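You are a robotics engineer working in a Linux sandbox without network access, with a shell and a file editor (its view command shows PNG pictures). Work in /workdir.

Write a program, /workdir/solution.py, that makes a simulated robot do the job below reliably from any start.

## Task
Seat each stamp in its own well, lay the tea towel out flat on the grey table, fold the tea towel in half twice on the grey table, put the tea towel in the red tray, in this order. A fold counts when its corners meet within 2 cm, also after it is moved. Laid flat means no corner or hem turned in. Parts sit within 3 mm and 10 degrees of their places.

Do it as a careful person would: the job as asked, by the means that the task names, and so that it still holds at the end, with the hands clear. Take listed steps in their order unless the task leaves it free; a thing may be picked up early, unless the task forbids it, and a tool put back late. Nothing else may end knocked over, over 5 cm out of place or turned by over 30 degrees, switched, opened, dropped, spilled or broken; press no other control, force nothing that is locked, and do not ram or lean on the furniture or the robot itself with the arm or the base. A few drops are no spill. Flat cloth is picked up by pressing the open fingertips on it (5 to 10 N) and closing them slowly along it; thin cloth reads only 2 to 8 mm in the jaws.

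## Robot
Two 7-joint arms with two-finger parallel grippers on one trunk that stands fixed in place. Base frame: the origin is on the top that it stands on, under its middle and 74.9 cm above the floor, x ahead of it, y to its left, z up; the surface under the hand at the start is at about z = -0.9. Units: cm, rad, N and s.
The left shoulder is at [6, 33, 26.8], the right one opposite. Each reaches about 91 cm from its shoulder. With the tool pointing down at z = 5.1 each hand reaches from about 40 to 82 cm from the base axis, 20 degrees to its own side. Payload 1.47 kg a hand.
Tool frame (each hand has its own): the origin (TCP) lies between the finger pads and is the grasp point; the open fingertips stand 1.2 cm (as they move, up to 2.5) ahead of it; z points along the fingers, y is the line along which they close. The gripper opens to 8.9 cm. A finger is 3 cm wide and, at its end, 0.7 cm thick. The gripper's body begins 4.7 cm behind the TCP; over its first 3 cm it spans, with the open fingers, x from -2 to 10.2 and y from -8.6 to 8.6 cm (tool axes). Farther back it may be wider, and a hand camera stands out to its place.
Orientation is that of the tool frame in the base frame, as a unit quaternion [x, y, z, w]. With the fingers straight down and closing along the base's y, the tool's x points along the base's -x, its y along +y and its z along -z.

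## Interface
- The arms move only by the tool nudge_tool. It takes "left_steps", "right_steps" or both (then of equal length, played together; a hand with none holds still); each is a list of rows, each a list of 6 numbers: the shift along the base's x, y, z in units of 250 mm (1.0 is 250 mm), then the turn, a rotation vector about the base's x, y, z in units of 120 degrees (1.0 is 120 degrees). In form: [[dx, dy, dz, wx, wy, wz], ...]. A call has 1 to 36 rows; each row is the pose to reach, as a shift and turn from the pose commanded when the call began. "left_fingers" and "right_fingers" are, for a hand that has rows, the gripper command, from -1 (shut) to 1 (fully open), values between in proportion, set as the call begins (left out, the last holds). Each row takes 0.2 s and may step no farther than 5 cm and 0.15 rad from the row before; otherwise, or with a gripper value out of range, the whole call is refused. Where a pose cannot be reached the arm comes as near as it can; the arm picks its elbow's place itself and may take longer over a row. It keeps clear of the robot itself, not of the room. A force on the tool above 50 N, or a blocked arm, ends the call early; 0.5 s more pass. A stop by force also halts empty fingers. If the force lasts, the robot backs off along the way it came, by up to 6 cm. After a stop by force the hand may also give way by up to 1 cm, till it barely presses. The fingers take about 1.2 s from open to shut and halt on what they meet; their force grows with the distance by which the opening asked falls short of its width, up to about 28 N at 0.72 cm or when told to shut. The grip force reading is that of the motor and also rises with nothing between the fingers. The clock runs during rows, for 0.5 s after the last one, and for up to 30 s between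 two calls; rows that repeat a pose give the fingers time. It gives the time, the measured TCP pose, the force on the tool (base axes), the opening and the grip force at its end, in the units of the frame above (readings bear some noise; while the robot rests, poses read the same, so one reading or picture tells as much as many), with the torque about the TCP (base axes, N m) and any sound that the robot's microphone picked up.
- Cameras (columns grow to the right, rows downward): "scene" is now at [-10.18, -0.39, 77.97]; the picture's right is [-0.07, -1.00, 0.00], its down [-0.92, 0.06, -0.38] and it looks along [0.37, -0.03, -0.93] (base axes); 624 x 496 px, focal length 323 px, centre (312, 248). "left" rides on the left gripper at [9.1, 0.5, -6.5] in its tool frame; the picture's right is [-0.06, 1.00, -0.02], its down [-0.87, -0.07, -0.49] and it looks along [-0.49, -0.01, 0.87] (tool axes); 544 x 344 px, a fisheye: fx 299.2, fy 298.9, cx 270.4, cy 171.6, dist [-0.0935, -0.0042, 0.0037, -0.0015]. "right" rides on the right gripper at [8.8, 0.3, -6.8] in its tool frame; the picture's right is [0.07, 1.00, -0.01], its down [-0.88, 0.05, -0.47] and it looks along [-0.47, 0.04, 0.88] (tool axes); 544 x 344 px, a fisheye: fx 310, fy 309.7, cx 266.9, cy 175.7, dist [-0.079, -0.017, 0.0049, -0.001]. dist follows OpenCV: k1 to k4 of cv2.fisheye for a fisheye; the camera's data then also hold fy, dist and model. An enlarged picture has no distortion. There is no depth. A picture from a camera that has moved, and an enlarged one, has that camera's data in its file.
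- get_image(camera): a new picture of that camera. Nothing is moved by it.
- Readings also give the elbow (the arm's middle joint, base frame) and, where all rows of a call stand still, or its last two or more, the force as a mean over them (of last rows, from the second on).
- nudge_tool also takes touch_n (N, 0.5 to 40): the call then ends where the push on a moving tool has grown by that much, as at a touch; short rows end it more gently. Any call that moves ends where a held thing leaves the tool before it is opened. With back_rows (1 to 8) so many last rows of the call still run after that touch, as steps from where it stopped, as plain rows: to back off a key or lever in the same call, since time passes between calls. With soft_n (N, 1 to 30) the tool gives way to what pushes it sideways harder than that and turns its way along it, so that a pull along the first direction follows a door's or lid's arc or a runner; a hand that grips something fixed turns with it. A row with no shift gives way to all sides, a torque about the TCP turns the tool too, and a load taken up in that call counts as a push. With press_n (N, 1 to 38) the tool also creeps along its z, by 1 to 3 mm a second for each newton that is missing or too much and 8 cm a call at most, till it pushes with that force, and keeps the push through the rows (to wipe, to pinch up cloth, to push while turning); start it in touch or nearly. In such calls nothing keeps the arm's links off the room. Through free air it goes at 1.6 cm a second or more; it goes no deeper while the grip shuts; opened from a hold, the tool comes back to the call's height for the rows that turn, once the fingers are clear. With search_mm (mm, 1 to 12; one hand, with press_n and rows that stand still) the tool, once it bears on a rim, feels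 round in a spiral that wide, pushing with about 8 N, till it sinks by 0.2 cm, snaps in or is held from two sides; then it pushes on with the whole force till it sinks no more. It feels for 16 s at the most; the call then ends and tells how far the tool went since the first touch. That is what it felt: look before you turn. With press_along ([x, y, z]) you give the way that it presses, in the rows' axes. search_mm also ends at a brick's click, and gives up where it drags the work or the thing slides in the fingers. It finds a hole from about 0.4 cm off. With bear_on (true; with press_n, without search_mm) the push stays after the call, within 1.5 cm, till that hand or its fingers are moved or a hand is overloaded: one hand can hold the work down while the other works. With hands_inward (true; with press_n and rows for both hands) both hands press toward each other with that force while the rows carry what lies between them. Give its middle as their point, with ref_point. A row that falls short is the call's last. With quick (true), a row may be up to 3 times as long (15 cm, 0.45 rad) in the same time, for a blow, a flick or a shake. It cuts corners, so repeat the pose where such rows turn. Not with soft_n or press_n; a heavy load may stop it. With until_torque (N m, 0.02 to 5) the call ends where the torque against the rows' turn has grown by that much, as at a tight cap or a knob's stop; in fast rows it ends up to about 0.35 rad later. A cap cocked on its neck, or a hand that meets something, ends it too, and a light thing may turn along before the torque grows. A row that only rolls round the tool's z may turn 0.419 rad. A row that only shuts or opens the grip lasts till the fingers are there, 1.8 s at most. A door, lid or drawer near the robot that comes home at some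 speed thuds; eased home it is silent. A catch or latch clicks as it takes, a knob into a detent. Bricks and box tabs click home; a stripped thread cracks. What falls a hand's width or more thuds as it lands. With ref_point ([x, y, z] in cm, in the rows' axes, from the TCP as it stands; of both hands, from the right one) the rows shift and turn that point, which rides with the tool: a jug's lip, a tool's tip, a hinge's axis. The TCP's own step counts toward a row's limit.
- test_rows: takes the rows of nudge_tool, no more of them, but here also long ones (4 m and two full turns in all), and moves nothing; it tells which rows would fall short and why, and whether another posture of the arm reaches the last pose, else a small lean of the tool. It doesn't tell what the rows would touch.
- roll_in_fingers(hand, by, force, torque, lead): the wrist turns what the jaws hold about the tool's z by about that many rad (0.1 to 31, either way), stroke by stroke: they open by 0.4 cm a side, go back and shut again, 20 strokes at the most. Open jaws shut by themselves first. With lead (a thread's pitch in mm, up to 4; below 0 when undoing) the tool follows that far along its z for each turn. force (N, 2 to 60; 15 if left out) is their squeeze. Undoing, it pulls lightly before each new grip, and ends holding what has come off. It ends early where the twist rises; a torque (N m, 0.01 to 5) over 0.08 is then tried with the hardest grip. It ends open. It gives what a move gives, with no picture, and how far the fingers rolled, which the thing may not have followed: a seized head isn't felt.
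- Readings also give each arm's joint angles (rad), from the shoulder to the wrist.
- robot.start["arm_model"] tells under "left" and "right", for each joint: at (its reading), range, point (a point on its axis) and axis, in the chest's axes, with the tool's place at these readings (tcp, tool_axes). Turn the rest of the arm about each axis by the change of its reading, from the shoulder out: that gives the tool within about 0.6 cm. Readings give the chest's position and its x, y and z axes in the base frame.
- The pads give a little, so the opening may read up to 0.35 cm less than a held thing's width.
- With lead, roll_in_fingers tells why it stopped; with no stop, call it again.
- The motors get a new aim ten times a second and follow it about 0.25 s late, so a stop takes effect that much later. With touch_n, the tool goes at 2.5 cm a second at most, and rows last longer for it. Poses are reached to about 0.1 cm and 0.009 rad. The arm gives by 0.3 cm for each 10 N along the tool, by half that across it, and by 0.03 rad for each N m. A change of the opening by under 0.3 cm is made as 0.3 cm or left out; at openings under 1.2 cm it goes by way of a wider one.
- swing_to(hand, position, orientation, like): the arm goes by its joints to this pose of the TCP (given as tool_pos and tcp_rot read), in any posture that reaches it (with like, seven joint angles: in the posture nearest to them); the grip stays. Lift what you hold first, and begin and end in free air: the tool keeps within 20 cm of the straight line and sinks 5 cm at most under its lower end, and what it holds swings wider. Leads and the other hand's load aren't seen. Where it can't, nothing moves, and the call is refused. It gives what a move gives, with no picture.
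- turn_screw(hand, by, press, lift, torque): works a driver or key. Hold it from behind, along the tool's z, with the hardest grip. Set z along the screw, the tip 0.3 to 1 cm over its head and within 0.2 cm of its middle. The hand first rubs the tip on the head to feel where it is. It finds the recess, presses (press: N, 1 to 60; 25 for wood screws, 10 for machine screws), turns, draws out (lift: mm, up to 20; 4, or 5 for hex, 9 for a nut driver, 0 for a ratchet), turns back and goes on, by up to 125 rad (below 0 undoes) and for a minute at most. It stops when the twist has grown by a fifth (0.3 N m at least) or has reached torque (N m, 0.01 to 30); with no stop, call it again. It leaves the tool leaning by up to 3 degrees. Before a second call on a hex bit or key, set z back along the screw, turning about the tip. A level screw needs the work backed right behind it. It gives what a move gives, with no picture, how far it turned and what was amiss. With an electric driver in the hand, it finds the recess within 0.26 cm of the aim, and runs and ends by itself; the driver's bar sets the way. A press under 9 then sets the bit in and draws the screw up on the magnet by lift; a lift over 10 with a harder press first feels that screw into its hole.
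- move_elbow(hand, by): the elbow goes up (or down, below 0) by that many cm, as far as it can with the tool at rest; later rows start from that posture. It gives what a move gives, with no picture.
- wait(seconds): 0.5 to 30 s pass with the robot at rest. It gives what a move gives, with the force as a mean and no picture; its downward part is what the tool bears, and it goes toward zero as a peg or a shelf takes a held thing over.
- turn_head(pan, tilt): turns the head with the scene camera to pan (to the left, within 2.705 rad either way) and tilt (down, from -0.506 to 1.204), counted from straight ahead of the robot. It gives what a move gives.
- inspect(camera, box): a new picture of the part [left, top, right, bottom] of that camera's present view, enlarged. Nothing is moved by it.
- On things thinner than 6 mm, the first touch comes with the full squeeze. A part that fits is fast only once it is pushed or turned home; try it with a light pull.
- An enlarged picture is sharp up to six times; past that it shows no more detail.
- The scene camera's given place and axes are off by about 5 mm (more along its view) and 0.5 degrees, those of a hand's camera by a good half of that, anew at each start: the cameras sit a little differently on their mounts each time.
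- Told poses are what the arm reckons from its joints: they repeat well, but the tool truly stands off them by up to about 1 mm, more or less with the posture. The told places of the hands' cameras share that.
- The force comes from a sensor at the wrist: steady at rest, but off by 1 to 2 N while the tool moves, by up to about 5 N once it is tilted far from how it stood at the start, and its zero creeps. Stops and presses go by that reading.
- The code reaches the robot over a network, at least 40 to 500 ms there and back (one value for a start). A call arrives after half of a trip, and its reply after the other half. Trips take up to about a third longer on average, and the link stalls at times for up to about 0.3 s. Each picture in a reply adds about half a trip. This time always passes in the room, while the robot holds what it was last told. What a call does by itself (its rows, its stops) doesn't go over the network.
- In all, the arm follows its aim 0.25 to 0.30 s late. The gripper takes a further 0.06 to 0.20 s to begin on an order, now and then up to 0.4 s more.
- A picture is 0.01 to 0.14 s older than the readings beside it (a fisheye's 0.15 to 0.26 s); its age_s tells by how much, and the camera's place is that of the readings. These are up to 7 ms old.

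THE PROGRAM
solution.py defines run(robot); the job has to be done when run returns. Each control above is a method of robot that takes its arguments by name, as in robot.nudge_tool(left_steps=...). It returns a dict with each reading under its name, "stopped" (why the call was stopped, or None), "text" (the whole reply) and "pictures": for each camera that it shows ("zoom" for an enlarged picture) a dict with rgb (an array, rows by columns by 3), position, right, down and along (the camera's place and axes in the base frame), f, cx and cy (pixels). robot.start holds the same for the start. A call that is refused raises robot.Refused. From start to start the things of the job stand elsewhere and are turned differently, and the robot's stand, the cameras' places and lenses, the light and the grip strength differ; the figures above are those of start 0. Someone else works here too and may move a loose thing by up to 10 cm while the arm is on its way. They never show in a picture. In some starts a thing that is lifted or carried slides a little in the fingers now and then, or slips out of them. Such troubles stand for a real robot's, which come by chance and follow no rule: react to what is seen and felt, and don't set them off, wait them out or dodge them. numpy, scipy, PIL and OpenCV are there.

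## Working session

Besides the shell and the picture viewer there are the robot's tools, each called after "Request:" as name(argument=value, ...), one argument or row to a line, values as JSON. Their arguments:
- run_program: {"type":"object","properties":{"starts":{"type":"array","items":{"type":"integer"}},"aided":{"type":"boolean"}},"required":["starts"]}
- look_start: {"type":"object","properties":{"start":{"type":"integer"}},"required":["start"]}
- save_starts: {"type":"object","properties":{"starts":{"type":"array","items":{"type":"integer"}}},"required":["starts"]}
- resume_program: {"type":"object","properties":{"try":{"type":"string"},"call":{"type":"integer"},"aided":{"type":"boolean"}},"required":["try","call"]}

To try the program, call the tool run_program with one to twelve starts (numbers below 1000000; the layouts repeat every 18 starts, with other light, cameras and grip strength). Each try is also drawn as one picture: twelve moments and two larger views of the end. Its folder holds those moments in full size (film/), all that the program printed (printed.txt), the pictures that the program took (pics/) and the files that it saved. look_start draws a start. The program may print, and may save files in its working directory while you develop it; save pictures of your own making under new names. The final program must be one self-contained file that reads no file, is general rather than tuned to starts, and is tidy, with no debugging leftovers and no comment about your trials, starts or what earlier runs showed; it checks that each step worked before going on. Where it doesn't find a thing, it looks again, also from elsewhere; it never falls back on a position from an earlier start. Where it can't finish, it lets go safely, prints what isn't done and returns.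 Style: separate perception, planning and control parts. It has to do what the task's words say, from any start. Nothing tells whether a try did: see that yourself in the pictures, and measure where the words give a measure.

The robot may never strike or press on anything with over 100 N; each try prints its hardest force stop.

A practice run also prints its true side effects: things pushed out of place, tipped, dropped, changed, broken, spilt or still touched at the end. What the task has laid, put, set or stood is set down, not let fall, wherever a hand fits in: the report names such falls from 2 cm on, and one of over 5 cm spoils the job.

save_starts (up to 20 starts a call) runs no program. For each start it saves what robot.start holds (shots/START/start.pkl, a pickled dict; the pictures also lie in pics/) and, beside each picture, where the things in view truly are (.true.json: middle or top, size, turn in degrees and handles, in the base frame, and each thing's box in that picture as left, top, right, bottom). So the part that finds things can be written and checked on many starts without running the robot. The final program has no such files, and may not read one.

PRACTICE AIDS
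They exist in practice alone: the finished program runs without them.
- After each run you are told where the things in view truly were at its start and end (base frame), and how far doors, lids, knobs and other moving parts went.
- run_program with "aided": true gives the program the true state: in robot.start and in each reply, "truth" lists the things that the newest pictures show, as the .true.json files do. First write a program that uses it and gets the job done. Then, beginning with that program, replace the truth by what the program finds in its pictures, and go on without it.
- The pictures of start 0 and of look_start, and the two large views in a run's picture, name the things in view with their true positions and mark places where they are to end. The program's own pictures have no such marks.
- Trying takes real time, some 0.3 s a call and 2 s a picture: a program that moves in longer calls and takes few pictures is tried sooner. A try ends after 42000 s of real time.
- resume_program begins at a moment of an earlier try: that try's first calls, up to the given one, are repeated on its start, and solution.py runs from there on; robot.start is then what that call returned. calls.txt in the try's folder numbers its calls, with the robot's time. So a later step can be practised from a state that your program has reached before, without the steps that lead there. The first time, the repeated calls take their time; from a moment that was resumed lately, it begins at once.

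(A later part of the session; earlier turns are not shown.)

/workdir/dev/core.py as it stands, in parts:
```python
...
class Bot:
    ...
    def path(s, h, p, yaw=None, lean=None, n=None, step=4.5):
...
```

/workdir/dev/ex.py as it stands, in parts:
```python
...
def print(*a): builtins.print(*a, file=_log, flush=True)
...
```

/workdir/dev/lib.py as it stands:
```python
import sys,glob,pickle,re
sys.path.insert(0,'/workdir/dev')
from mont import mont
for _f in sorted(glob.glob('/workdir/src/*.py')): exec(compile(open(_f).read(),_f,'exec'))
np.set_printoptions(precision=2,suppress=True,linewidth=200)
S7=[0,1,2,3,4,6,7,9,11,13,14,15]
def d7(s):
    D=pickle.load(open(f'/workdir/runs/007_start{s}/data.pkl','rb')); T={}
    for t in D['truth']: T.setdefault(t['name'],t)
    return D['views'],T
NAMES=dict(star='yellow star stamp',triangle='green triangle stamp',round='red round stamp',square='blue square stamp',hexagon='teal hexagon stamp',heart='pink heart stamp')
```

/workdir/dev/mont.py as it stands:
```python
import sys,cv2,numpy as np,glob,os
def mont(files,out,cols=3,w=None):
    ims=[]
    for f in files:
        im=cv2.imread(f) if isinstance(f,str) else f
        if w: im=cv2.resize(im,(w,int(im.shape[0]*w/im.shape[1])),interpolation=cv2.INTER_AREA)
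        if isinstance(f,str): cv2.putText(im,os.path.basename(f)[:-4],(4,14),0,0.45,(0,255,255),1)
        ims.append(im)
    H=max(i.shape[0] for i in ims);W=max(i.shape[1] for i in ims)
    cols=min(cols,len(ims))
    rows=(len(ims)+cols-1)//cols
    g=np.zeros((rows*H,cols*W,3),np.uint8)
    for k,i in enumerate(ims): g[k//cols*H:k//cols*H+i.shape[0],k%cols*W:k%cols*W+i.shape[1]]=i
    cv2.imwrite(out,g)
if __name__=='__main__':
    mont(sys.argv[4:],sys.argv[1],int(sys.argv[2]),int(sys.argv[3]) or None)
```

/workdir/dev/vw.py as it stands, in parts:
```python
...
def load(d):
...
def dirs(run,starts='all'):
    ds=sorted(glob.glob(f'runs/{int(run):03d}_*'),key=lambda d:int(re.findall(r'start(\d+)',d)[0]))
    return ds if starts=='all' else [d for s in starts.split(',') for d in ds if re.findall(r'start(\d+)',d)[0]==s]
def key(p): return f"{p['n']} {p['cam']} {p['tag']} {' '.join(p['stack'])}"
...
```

```bash
cd /workdir && python3 dev/rel.py 052 all 2>&1 | cut -c1-220 | head -90; ls runs/052_start1049/
```

```text
s1002 #1 0.2 0.2 s (0.9 1.1 1.8)(0.8 -0.5 1.7) r (-0.2 -0.7 0.4)(0.0 1.1 0.2) l (-0.2 -0.8 0.4)(0.1 1.2 0.2)
s1002 #2 0.28 0.25 s (0.9 0.9 1.8)(1.0 0.9 1.7) r (-0.3 -0.4 0.5)(1.1 -0.1 0.2)(0.0 0.0 0.0) all 1.5 l (-0.3 -0.4 0.5)(1.0 -0.1 0.2)(0.0 0.0 0.0) all 1.4
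s1002 #3 0.35 0.45 s (1.6 -0.9 3.2)(1.7 -0.8 2.9)(1.1 -0.7 1.7)(1.0 -1.0 1.7) r (0.1 -0.0 0.6)(0.2 0.1 0.2)(-0.4 0.0 0.1) all 0.7
s1010 #1 0.2 0.2 s (0.7 1.2 1.6)(0.6 -0.7 1.5) r (0.2 -0.1 0.6)(1.0 0.5 0.2) l (0.3 -0.1 0.7)(0.8 0.7 0.2)
s1010 #1 0.2 0.2 s (0.6 1.6 1.4)(0.5 -0.5 1.4) r (0.3 0.5 1.4)(0.2 0.7 0.2) l (0.4 0.5 1.4)(0.2 0.7 0.2)
s1010 #2 0.28 0.25 s (1.0 0.8 2.8)(0.6 1.3 1.5) r (1.4 0.3 0.8)(1.5 0.3 0.2)(0.0 0.0 0.0) all 1.7 l (1.4 0.3 0.7)(1.4 0.3 0.2)(0.0 0.0 0.0) all 1.6
s1010 #3 1.07 0.47 s (0.9 -0.9 2.7)(0.9 0.4 2.2)(0.9 -1.1 1.9)(0.1 -0.4 -0.1) r (1.0 -0.6 1.9)(0.7 -0.9 1.1)(1.3 0.5 0.8) all 2.3
s1011 #1 0.23 0.2 s (0.8 1.3 1.6)(0.7 -1.1 1.5) r (1.5 -0.5 2.0)(-0.1 0.3 1.3) l (1.5 -0.4 2.0)(-0.1 0.3 1.1)
s1011 #1 0.2 0.2 s (0.8 0.6 1.6)(1.0 -0.6 2.1) r (0.2 1.0 0.6)(1.0 -0.7 0.0) l (0.1 1.0 0.4)(0.9 -0.6 0.0)
s1011 #2 0.27 0.27 s (1.5 1.1 2.6)(1.0 1.2 1.5) r (0.6 0.3 0.5)(-0.9 0.0 0.3)(-0.3 -0.9 0.2) all 1.5 l (0.6 0.4 0.4)(-0.9 0.1 0.3)(-0.2 -0.9 0.2) all 1.5
s1011 #3 0.35 0.59 s (2.0 -1.2 3.6)(1.7 0.1 2.8)(1.3 -1.3 2.7)(1.5 -0.8 2.2) r (-1.6 -0.7 0.8)(-0.2 -0.4 0.5)(-0.1 0.7 0.2) all 2.1
s1012 #1 0.33 0.23 s (0.9 1.2 1.6)(0.9 -0.5 1.8) r (1.2 0.1 0.3)(0.1 0.9 0.2) l (1.1 0.1 0.3)(-0.1 1.0 0.1)
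s1012 #1 0.2 0.2 s (0.7 1.2 1.7)(0.9 -1.4 1.7) r (-0.5 -0.7 0.0)(-0.1 -0.0 0.2) l (-0.5 -0.7 0.1)(-0.1 -0.1 0.2)
s1012 #2 0.29 0.23 s (0.8 1.2 2.3)(0.9 0.3 2.2) r (0.3 -1.1 0.6)(-0.3 0.1 0.4)(-0.1 -0.0 0.2) all 1.3 l (-0.0 -0.9 0.7)(-0.3 0.2 0.5)(-0.2 0.1 0.2) all 1.1
s1012 #3 0.72 0.44 s (0.9 -0.4 2.8)(0.9 -1.2 2.5)(0.7 -1.3 1.8)(0.7 -1.6 1.2) r (0.1 0.6 0.8)(0.3 -0.2 0.6)(0.2 -0.1 0.4) all 1.0

s1014 #1 0.19 0.19 s (1.0 1.1 1.9)(1.2 -0.4 2.5) r (-0.3 -0.2 0.1)(-0.0 0.8 0.2) l (-0.3 -0.2 0.1)(-0.1 0.9 0.1)
s1014 #2 0.28 0.25 s (0.7 1.4 1.8)(0.8 1.0 1.5) r (0.6 -0.4 0.6)(0.3 0.0 0.3)(0.6 -0.1 0.2) all 0.9 l (0.5 -0.4 0.6)(0.2 0.0 0.3)(0.5 -0.1 0.2) all 0.9
s1021 #1 0.28 0.2 s (-0.1 0.6 -0.3)(0.8 -1.1 1.6) r (1.3 -0.9 2.0)(0.1 0.3 0.2) l (0.0 -0.5 1.8)(0.1 0.3 0.2)
s1021 #2 0.28 0.28 s (0.6 1.1 1.9)(0.7 0.6 1.6) r (0.4 -0.7 0.7)(0.0 -0.1 0.3)(0.2 -0.1 0.2) all 1.0 l (0.2 -0.6 0.7)(0.0 -0.1 0.3)(0.2 -0.1 0.2) all 0.9
s1021 #3 1.12 1.36 s (0.5 -1.1 2.9)(0.9 -1.2 2.9)(1.3 -1.0 2.3)(1.2 -0.5 1.4) r (2.5 -8.0 0.5)(2.6 -8.4 0.2)(0.0 0.0 0.0) all 8.8
s1021 #1 0.2 0.2 s (0.8 0.6 1.7)(1.1 -0.6 2.3) r (0.1 -0.4 0.2)(0.3 0.0 -0.2) l (-0.2 -0.5 0.1)(0.4 -0.1 -0.1)
s1021 #2 0.32 0.28 s (0.6 1.1 1.8)(0.7 1.2 1.7) r (0.7 0.2 0.6)(0.7 0.2 0.5)(0.2 0.5 0.1) all 0.9 l (0.7 0.1 0.5)(0.7 0.2 0.4)(0.0 0.0 0.0) all 0.9
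s1021 #3 1.2 1.24 s (0.7 -1.1 2.9)(1.1 -1.0 2.8)(0.7 -0.2 0.4)(0.5 -0.8 -0.3) r (-0.4 -0.3 1.2)(-0.2 -0.2 0.8)(-0.2 0.3 0.1) all 1.3
s1035 #1 1.04 0.23 s (1.2 0.4 1.4)(0.9 -0.8 1.8) r (1.4 0.7 0.9)(0.1 -0.1 0.4) l (1.3 0.6 0.8)(-0.1 0.0 0.3)
s1035 #2 0.29 0.23 s (1.0 0.7 2.1)(0.7 1.8 1.2) r (-1.2 -0.5 0.9)(-0.2 0.0 0.2)(0.0 0.0 0.0) all 2.4 l (-1.2 -0.5 0.9)(-0.1 0.0 0.2)(0.0 0.0 0.0) all 2.4
s1035 #3 0.39 0.65 s (1.9 -0.5 2.8)(1.3 -1.3 2.6)(0.8 -1.6 1.0)(0.8 -1.6 0.8) r (0.3 0.2 1.0)(1.0 0.8 0.3)(-0.1 -0.3 0.1) all 1.6
s1035 #1 0.21 0.21 s (0.7 0.8 1.7)(0.8 -0.3 1.7) r (1.1 0.7 1.4)(0.2 0.3 1.0) l (0.9 0.5 1.4)(0.2 0.2 1.0)
s1035 #2 0.29 0.23 s (1.3 2.0 2.5)(0.8 2.1 1.4) r (1.8 0.2 1.0)(1.4 -0.6 0.6)(0.0 0.0 0.0) all 2.1 l (1.0 -0.3 0.8)(1.4 -0.6 0.5)(0.0 0.0 0.0) all 1.6
s1035 #3 0.47 1.2 s (1.0 -1.4 2.7)(1.3 -1.1 1.2)(1.4 -1.5 1.2)(1.3 -1.1 1.1) r (2.2 4.9 0.9)(-0.5 0.3 0.8)(0.0 0.0 0.0) all 5.7
s1049 #1 0.23 0.23 s (0.0 0.3 -0.1)(0.9 -0.7 1.8) r (2.1 -0.1 1.9)(-0.2 0.2 0.0) l (1.3 -0.2 1.6)(-0.2 0.2 0.0)
s1049 #2 0.32 0.32 s (0.7 1.1 1.4)(0.5 -1.0 1.2) r (-0.1 -0.1 1.7)(-0.1 -1.9 0.4)(0.3 0.3 0.1) all 2.3 l (-0.6 -0.1 1.4)(-0.1 -1.8 0.3)(0.3 0.3 0.1) all 2.1
s1049 #3 0.41 0.67 s (1.7 -1.0 3.5)(1.6 1.0 2.7)(1.5 -0.9 2.4)(1.4 -0.7 2.0) r (0.0 0.1 1.4)(-0.4 1.8 0.3)(-0.0 -0.1 0.1) all 2.1
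s1049 #1 0.2 0.2 s (0.8 0.5 1.7)(1.0 -0.5 2.0) r (1.9 -0.6 2.3)(-0.0 -0.2 0.8) l (1.8 -0.6 2.3)(-0.0 -0.2 0.7)
s1049 #2 0.29 0.32 s (0.9 0.9 2.0)(0.9 2.1 1.7) r (-0.5 0.3 1.0)(-0.3 0.0 0.2)(-0.6 -0.6 0.1) all 1.3 l (-0.7 0.2 0.9)(-0.2 0.0 0.1)(-0.7 -0.6 0.1) all 1.2
s1049 #3 0.41 1.04 s (1.9 -1.4 4.1)(1.5 -0.8 1.8)(1.5 -0.1 1.7)(0.9 0.5 0.8) r (1.3 -2.7 2.4)(0.4 -1.4 0.9)(0.6 -2.0 0.1) all 3.8
s1056 #1 0.2 0.2 s (0.8 1.2 1.7)(0.8 -0.8 1.5) r (0.3 -0.6 0.7)(0.2 0.6 2.1) l (0.4 -0.7 0.7)(0.0 0.4 1.6)
s1056 #2 0.29 0.29 s (0.9 1.0 1.7)(0.7 0.7 1.7) r (0.2 -0.4 1.2)(0.3 -0.7 1.0)(0.2 -0.2 0.8) all 1.3 l (-0.0 -0.4 1.1)(0.3 -0.7 0.9)(0.1 -0.2 0.7) all 1.2
s1056 #3 0.49 0.49 s (1.6 -0.9 3.1)(1.7 -0.8 2.8)(1.6 -0.5 2.8)(1.7 -0.8 2.6) r (-0.3 0.4 1.3)(-0.3 0.7 1.0)(-0.2 0.2 0.8) all 1.4
s1056 #1 0.2 0.2 s (1.2 0.9 2.2)(0.9 -0.4 1.8) r (0.3 1.2 0.3)(0.8 0.9 0.6) l (0.3 1.2 0.3)(0.8 0.8 0.5)
s1056 #2 0.23 0.23 s (1.1 1.0 2.2)(0.4 1.3 0.8) r (2.0 -0.6 1.6)(1.0 -0.7 0.7)(0.2 -0.8 0.7) all 2.6 l (1.7 -0.7 1.5)(0.9 -0.8 0.6)(0.1 -0.8 0.6) all 2.4
s1056 #3 0.43 0.61 s (1.6 -0.4 3.1)(1.7 -1.0 2.5)(1.0 -0.6 2.0)(1.3 -0.5 2.0) r (-2.1 0.5 0.9)(-1.0 0.7 0.1)(-0.4 0.9 0.1) all 2.3
s1059 #1 0.2 0.2 s (1.0 0.7 2.0)(0.8 -0.4 1.7) r (1.5 0.3 0.5)(-0.5 -0.6 1.7) l (1.5 0.3 0.5)(-1.1 -0.3 0.9)
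s1059 #2 0.27 0.27 s (0.9 0.3 1.6)(0.8 1.8 1.4) r (0.1 0.9 1.6)(-0.5 -0.4 1.1)(-0.2 0.7 1.0) all 1.8 l (-0.1 0.9 1.3)(-0.5 -0.3 0.9)(-0.3 0.7 0.8) all 1.6
s1059 #3 0.43 0.51 s (2.0 0.1 3.5)(1.8 -1.1 3.4)(1.7 -0.9 2.9)(1.3 -0.3 1.9) r (-0.3 -0.3 1.7)(0.2 -0.3 1.4)(0.3 0.6 1.3) all 1.8
s1096 #1 0.24 0.24 s (0.7 0.5 1.3)(0.8 -0.4 1.6) r (1.1 -0.4 0.8)(-0.2 0.9 0.7) l (0.9 -0.3 0.3)(-0.3 0.8 0.7)
s1096 #2 0.29 0.29 s (0.8 0.1 1.7)(0.9 1.2 1.6) r (1.0 0.9 0.5)(-0.0 0.9 0.4)(0.0 0.0 0.0) all 1.4 l (1.1 1.0 0.5)(-0.1 1.0 0.4)(0.0 0.0 0.0) all 1.6
calls.txt
film
film.png
log.txt
moves.pkl
pics
printed.txt
solution.py
state.pkl
views.pkl
```

```bash
cd /workdir && cat dev/rel.py; cat dev/t50.py
```

```text
"""rel.py RUN starts|all [stages e.g. 123] [first stage]: true corners relative to the fingertips (s, p) and to each other (b, l), table frame"""
import sys,re,glob,numpy as np
sys.path.insert(0,'dev')
from vw import dirs
def turned(v,a): c,s=np.cos(a),np.sin(a); return np.array([v[0]*c-v[1]*s,v[0]*s+v[1]*c,v[2]])
f=lambda v:'(%.1f %.1f %.1f)'%tuple(v)
stages=sys.argv[3] if len(sys.argv)>3 else '123'
for D in dirs(sys.argv[1],sys.argv[2]):
    st=int(sys.argv[4]) if len(sys.argv)>4 else 0;out='';s=re.findall(r'start(\d+)',D)[0]
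    for l in open(D+'/log.txt'):
        tag=l.split('] ')[1].split()[0] if '] ' in l else ''
        if tag=='FLAT': st=0
        if tag in('SCOOP','FEET'):
            H=eval(l.split(tag)[1]); st+=tag=='SCOOP'
        if tag in('scooped','released','laid') and str(min(st,3)) in stages and ' C ' in l and st:
            C=np.array(eval(l.split(' C ')[1].split(' yaw')[0])); yaw=float(l.split(' yaw ')[1].split()[0])
            if tag=='scooped':
                dist=np.linalg.norm(C[:,None]-np.array([h[1] for h in H]),axis=-1)
                held=sorted([(i,dist[i].argmin()) for i in range(4) if dist[i].min()<9],key=lambda a:(a[1],-C[a[0],2])); rest=[i for i in range(4) if i not in dict(held)]
                out+=f'\ns{s} #{st} '+' '.join(str(h[2]) for h in H)
            if tag=='scooped': out+=f' {tag[0]} '+''.join(f(turned(C[i]-H[h][1],-yaw)) for i,h in held)
            elif st==1: out+=f' {tag[0]} '+''.join(f(turned(C[i]-C[min(rest,key=lambda j:np.linalg.norm(C[j]-C[i]))],-yaw)) for i,h in held)
            else: out+=f' {tag[0]} '+''.join(f(turned(C[i]-C[C[:,2].argmin()],-yaw)) for i in np.argsort(-C[:,2])[:3])+' all %.1f'%np.linalg.norm(C-C[:,None],axis=-1).max()
    print(out.strip())
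"""measured sides after each fold against the true spread"""
import sys,re,numpy as np
sys.path.insert(0,'dev')
from vw import dirs
R=[]
for run in sys.argv[2:]:
  for D in dirs(run):
    s=re.findall(r'start(\d+)',D)[0]; S={}
    for l in open(D+'/log.txt'):
        tag=l.split('] ')[1].split()[0] if '] ' in l else ''
        if tag=='SHEET': sides=np.array(l.split('sides [')[1].split(']')[0].split(),float)
        if tag in('FLAT','FOLD1','FOLD2','HOME') and ' C ' in l:
            C=np.array(eval(l.split(' C ')[1].split(' yaw')[0])); n=np.linalg.norm
            S[tag]=(sides,max(n(C[0]-C[3]),n(C[1]-C[2])) if tag=='FOLD1' else n(C-C[:,None],axis=-1).max(),np.ptp(C,axis=0))
    if sys.argv[1] in S:
        a=S[sys.argv[1]]; R.append((a[1],f"{run}:{s} {a[0].round(1)} true {a[1]:.1f} {a[2].round(1)} fold1 {S['FOLD1'][1]:.1f} home {S['HOME'][1] if 'HOME' in S else 0:.1f}"))
R.sort(reverse=True)
for r in R[:16]: print(r[1])
print(len(R),np.percentile([r[0] for r in R],(25,50,75,90)).round(1))
```

```bash
cd /workdir && cat dev/vw.py | head -50; cat dev/dbg.py | head -70; grep -n "FOLD1\|laid\|released" runs/052_start1049/log.txt | cut -c1-160
```

```text
"""vw.py RUN starts(comma|all) regex(on 'n cam tag stack') cols width [pick e.g. -1 or 0:3]"""
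import sys,glob,re,pickle,cv2,numpy as np
sys.path.insert(0,'dev')
from mont import mont
def load(d):
    out=[]
    try:
        with open(d+'/views.pkl','rb') as f:
            while True:
                try: out.append(pickle.load(f))
                except EOFError: break
    except FileNotFoundError: pass
    return out
def dec(p):
    p=dict(p);p['rgb']=cv2.imdecode(p['rgb'],1);return p
def dirs(run,starts='all'):
    ds=sorted(glob.glob(f'runs/{int(run):03d}_*'),key=lambda d:int(re.findall(r'start(\d+)',d)[0]))
    return ds if starts=='all' else [d for s in starts.split(',') for d in ds if re.findall(r'start(\d+)',d)[0]==s]
def key(p): return f"{p['n']} {p['cam']} {p['tag']} {' '.join(p['stack'])}"
if __name__=='__main__':
    ims=[]
    for d in dirs(sys.argv[1],sys.argv[2]):
        V=[p for p in load(d) if re.search(sys.argv[3],key(p))]
        if len(sys.argv)>6:
            s=sys.argv[6]; V=V[slice(*[int(x) if x else None for x in s.split(':')])] if ':' in s else V[int(s):][:1]
        for p in V:
            im=dec(p)['rgb'][...,::-1];w=int(sys.argv[5]);im=cv2.resize(im,(w,im.shape[0]*w//im.shape[1]),interpolation=cv2.INTER_AREA)
            cv2.putText(im,f"s{d.split('start')[1]} {p['n']} {p['cam'][0]} {p['tag']}",(3,12),0,0.42,(255,0,255),1);ims.append(im)
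    print(len(ims));mont(ims,'out/m.png',int(sys.argv[4]))

# ---- dev wrappers
import builtins, pickle, traceback, time as _time
_log = open("log.txt", "a")
np.set_printoptions(precision=2, suppress=True, linewidth=200)
_S = dict(n=0, truth={}, t=0, views=[], tag="")
def log(*a): builtins.print(f"[{_S['n']} t={_S['t']:.0f}]", *a, file=_log, flush=True)
def _keep(r):
    for t in r.get("truth") or []: _S["truth"][(t["name"], "top" in t)] = t
def thing(name, top=None):
    T = _S["truth"]
    return T.get((name, bool(top))) or T.get((name, not top))
_call0 = Arms.call
def _call(self, name, **k):
    if _S["n"] == 0: _keep(self.robot.start)
    before = {a: b for a, b in self.readings.items() if a.startswith(("left", "right"))}
    r = _call0(self, name, **k)
    if "left_tool_pos" in r:
        with open("moves.pkl", "ab") as f: pickle.dump(dict(n=_S["n"] + 1, name=name, args=k, before=before, after={a: b for a, b in r.items() if a.startswith(("left", "right", "t", "stopped")) and a != "truth"}), f)
    _S["n"] += 1; _keep(r); _S["t"] = r.get("t", _S["t"])
    if r.get("stopped") and "touch_n" not in k: log("  STOP", r["stopped"])
    if name == "inspect":
        p = dict(r["pictures"]["zoom"]); p["rgb"] = cv2.imencode(".png", np.asarray(p["rgb"]))[1]
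        st = [f.name for f in traceback.extract_stack()[-7:-2]]
        p.update(n=_S["n"], cam=k["camera"], truth={a[0]: b for a, b in _S["truth"].items()}, stack=st, tag=_S["tag"],
                 readings={a: b for a, b in self.readings.items() if a.startswith(("left", "right"))})
        with open("views.pkl", "ab") as f: pickle.dump(p, f)
    return r
Arms.call = _call
_move0 = Arms.move
def _move(self, routes, *a, **k):
    s = _move0(self, routes, *a, **k)
    if not s and "press_n" not in k:
        for h, r in routes.items():
            g = r if isinstance(r, Pose) else r[-1]
            if norm(self.position(h) - g.position) > 0.6 or (g.yaw is not None and abs(wrap(self.yaw(h) - g.yaw)) > 0.1):
                log("  SHORT", h, np.array(g.position), g.yaw, "at", self.position(h), round(self.yaw(h), 2), traceback.extract_stack()[-2].name, traceback.extract_stack()[-3].name)
    return s
Arms.move = _move
def towel_log(tag):
    t = thing("tea towel")
    if t: log(tag, "TRUE", t["own_corners"], t["lies_open"], t["top_z"])
_init0 = Arms.__init__
def _init(self, robot):
    if "arm_model" not in robot.start:
        r = dict(robot.wait(seconds=0.5)); r["arm_model"] = {'left': {'at': [0.65747, 0.05568, 0.19268, 1.67936, -0.0096, 1.40621, -2.29179], 'range': [[-3.05433, 3.05433], [-2.02458, 2.05949], [-3.05433, 3.05433], [-0.05236, 3.15905], [-3.05433, 3.05433], [-1.65806, 3.10669], [-3.05433, 3.05433]], 'point': [[6.0, 33.0, 0.0], [6.0, 33.0, 0.0], [7.29, 32.0, 29.26], [10.75, 28.06, 28.97], [33.91, 1.74, 31.05], [33.91, 1.74, 31.05], [38.91, -3.99, 21.36]], 'axis': [[0.0, 0.0, -1.0], [0.6111, 0.7916, 0.0], [-0.0441, 0.0341, -0.9984], [0.7511, 0.6601, -0.0107], [-0.65, 0.7423, 0.1626], [0.7522, 0.6589, -0.0012], [0.0001, 0.0017, 1.0]], 'slides': [False, False, False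, False, False, False, False], 'tcp': [38.91, -4.01, 6.38], 'tool_axes': [[-1.0, 0.0016, 0.0001], [0.0016, 1.0, -0.0017], [-0.0001, -0.0017, -1.0]]}, 'right': {'at': [-1.01508, -0.46391, 0.53756, 2.215, 0.23824, 1.33954, 2.56092], 'range': [[-3.05433, 3.05433], [-2.02458, 2.05949], [-3.05433, 3.05433], [-0.05236, 3.15905], [-3.05433, 3.05433], [-1.65806, 3.10669], [-3.05433, 3.05433]], 'point': [[6.0, -33.0, 0.0], [6.0, -33.0, 0.0], [-0.92, -21.86, 26.21], [3.49, -23.87, 28.22], [33.81, -41.58, 27.69], [33.81, -41.58, 27.69], [40.16, -45.75, 17.99]], 'axis': [[0.0, 0.0, 1.0], [0.8495, 0.5276, 0.0], [-0.2361, 0.3802, 0.8943], [0.4881, 0.8422, -0.2291], [0.8137, -0.5341, -0.2296], [0.5488, 0.8359, 0.0005], [-0.0001, 0.0007, -1.0]], 'slides': [False, False, False, False, False, False, False], 'tcp': [40.16, -45.74, 3.01], 'tool_axes': [[-1.0, 0.0002, 0.0001], [0.0002, 1.0, 0.0007], [-0.0001, 0.0007, -1.0]]}}
        robot.start.update(r)
    _init0(self, robot)
Arms.__init__ = _init

NAMES=dict(star='yellow star stamp',triangle='green triangle stamp',round='red round stamp',square='blue square stamp',hexagon='teal hexagon stamp',heart='pink heart stamp')
def _sb(self, *a):
    Exception.__init__(self, *a); log("SETBACK", *a, [f.name for f in traceback.extract_stack()[-4:-1]])
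Setback.__init__ = _sb
42:[336 t=486] released d03 d12 d01 d32 [2.8, 0.3, 42.7, 42.5] all 42.7 0.5 C [[28.2, 22.0, -0.8], [29.2, -20.7, -0.8], [29.0, -20.5, -0.8], [30.3, 21.9, 1.1]] 
43:[348 t=498] laid d03 d12 d01 d32 [2.1, 0.3, 42.8, 42.4] all 42.8 0.5 C [[28.3, 22.1, -0.8], [29.2, -20.7, -0.8], [29.0, -20.5, -0.8], [29.6, 21.9, 0.8]] yaw 
46:[364 t=526] FOLD1 d03 d12 d01 d32 [2.1, 0.3, 42.8, 42.4] all 42.8 0.5 C [[28.3, 22.1, -0.8], [29.2, -20.7, -0.8], [29.0, -20.5, -0.7], [29.7, 21.9, 0.8]] yaw
57:[408 t=592] released d03 d12 d01 d32 [2.2, 0.4, 1.7, 2.3] all 2.3 0.26 C [[17.8, 8.7, 0.8], [17.9, 8.8, -0.9], [18.2, 9.1, -0.8], [17.8, 6.9, -0.5]] yaw 0.00
58:[421 t=605] laid d03 d12 d01 d32 [2.1, 0.4, 1.5, 2.1] all 2.1 0.26 C [[17.3, 8.7, 0.5], [17.9, 8.8, -0.9], [18.2, 9.1, -0.8], [17.8, 7.0, -0.6]] yaw 0.002 z 
73:[497 t=727] released d03 d12 d01 d32 [2.1, 0.1, 1.4, 2.0] all 2.1 0.26 C [[54.7, 16.9, 1.0], [54.7, 16.8, -0.4], [54.7, 16.7, -0.3], [54.3, 18.6, -0.1]] yaw 
154:[995 t=1446] released d03 d12 d01 d32 [0.8, 3.0, 41.7, 42.1] all 42.3 0.49 C [[29.4, -21.1, -0.1], [29.6, 20.6, 1.5], [27.7, 21.2, -0.8], [29.4, -20.9, -0.9
155:[1008 t=1458] laid d03 d12 d01 d32 [0.7, 3.0, 41.8, 42.2] all 42.4 0.49 C [[29.4, -21.1, -0.2], [29.7, 20.7, 1.5], [27.9, 21.3, -0.8], [29.4, -20.9, -0.9]] 
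158:[1026 t=1491] FOLD1 d03 d12 d01 d32 [0.7, 2.9, 41.8, 42.2] all 42.4 0.49 C [[29.4, -21.1, -0.2], [29.7, 20.7, 1.4], [27.9, 21.3, -0.8], [29.4, -20.9, -0.9]]
169:[1074 t=1564] released d03 d12 d01 d32 [0.4, 1.3, 0.7, 1.2] all 1.3 0.25 C [[18.3, 9.4, -0.7], [18.0, 8.8, -0.8], [18.1, 9.7, 0.1], [18.6, 9.4, -0.9]] yaw 0
170:[1087 t=1577] laid d03 d12 d01 d32 [0.2, 1.1, 0.8, 1.2] all 1.2 0.25 C [[18.4, 9.4, -0.8], [17.9, 8.8, -0.8], [17.9, 9.6, 0.0], [18.6, 9.4, -0.9]] yaw 0.002
187:[1186 t=1736] released d03 d12 d01 d32 [1.7, 2.5, 1.0, 3.8] all 3.8 0.25 C [[53.3, 17.6, 0.4], [53.5, 17.0, -0.4], [54.2, 16.3, 1.9], [52.9, 19.0, -0.5]] ya
```

```bash
cd /workdir && python3 - <<'E'
import sys;sys.path.insert(0,'dev')
from vw import *
for s in ('1049','1011'):
  for p in load(dirs(52,s)[0]):
    if p['cam']=='left' and any(t in p['tag'] for t in('placed','released')): print(s,key(p)[:60])
E
cat dev/t21.py
```

```text
1049 331 left placed first_fold _fold g <lambda> jaws
1049 338 left released first_fold _fold g <lambda> jaws
1049 403 left placed second_fold _fold g <lambda> jaws
1049 410 left released second_fold _fold g <lambda> jaws
1049 492 left placed g put_in_tray g <lambda> jaws
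1049 499 left released g put_in_tray g <lambda> jaws
1049 990 left placed first_fold _fold g <lambda> jaws
1049 997 left released first_fold _fold g <lambda> jaws
1049 1069 left placed second_fold _fold g <lambda> jaws
1049 1076 left released second_fold _fold g <lambda> jaws
1049 1181 left placed g put_in_tray g <lambda> jaws
1049 1188 left released g put_in_tray g <lambda> jaws
1011 338 left placed first_fold _fold g <lambda> jaws
1011 345 left released first_fold _fold g <lambda> jaws
1011 786 left placed first_fold _fold g <lambda> jaws
1011 793 left released first_fold _fold g <lambda> jaws
1011 863 left placed second_fold _fold g <lambda> jaws
1011 870 left released second_fold _fold g <lambda> jaws
1011 952 left placed g put_in_tray g <lambda> jaws
1011 959 left released g put_in_tray g <lambda> jaws
"""t21.py run:start:n,... cols width : chosen views with true corners"""
import sys; sys.path.insert(0,'dev')
from lib import *
import vw
ims=[]; w=int(sys.argv[3])
for item in sys.argv[1].split(','):
    r,s,n=item.split(':'); d=vw.dirs(r,s)[0]
    p=[p for p in vw.load(d) if p['n']<=int(n)][-1]
    v=View(vw.dec(p)); im=v.rgb[...,::-1]; k=w/im.shape[1]
    im=cv2.resize(im,(w,int(im.shape[0]*k)),interpolation=cv2.INTER_AREA)
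    t=p['truth'].get('tea towel')
    if t:
        for i,q in enumerate(v.project(np.array(t['own_corners']))*k):
            if np.abs(q).max()<3000:
                q=tuple(int(a) for a in q); cv2.circle(im,q,2,(0,0,0),-1); cv2.putText(im,str(i),(q[0]+3,q[1]-3),0,0.45,(0,0,0),1)
    cv2.putText(im,f"{r} s{s} {p['n']} {p['cam'][0]} {p['tag']}",(3,12),0,0.42,(255,0,255),1);ims.append(im)
mont(ims,'out/m.png',int(sys.argv[2]))
```

```bash
cd /workdir && python3 dev/t21.py 52:1049:331,52:1049:338,52:1049:364,52:1049:990,52:1049:997,52:1049:1026,52:1011:338,52:1011:345,52:1011:362 3 520
```

```text
(no output)
```

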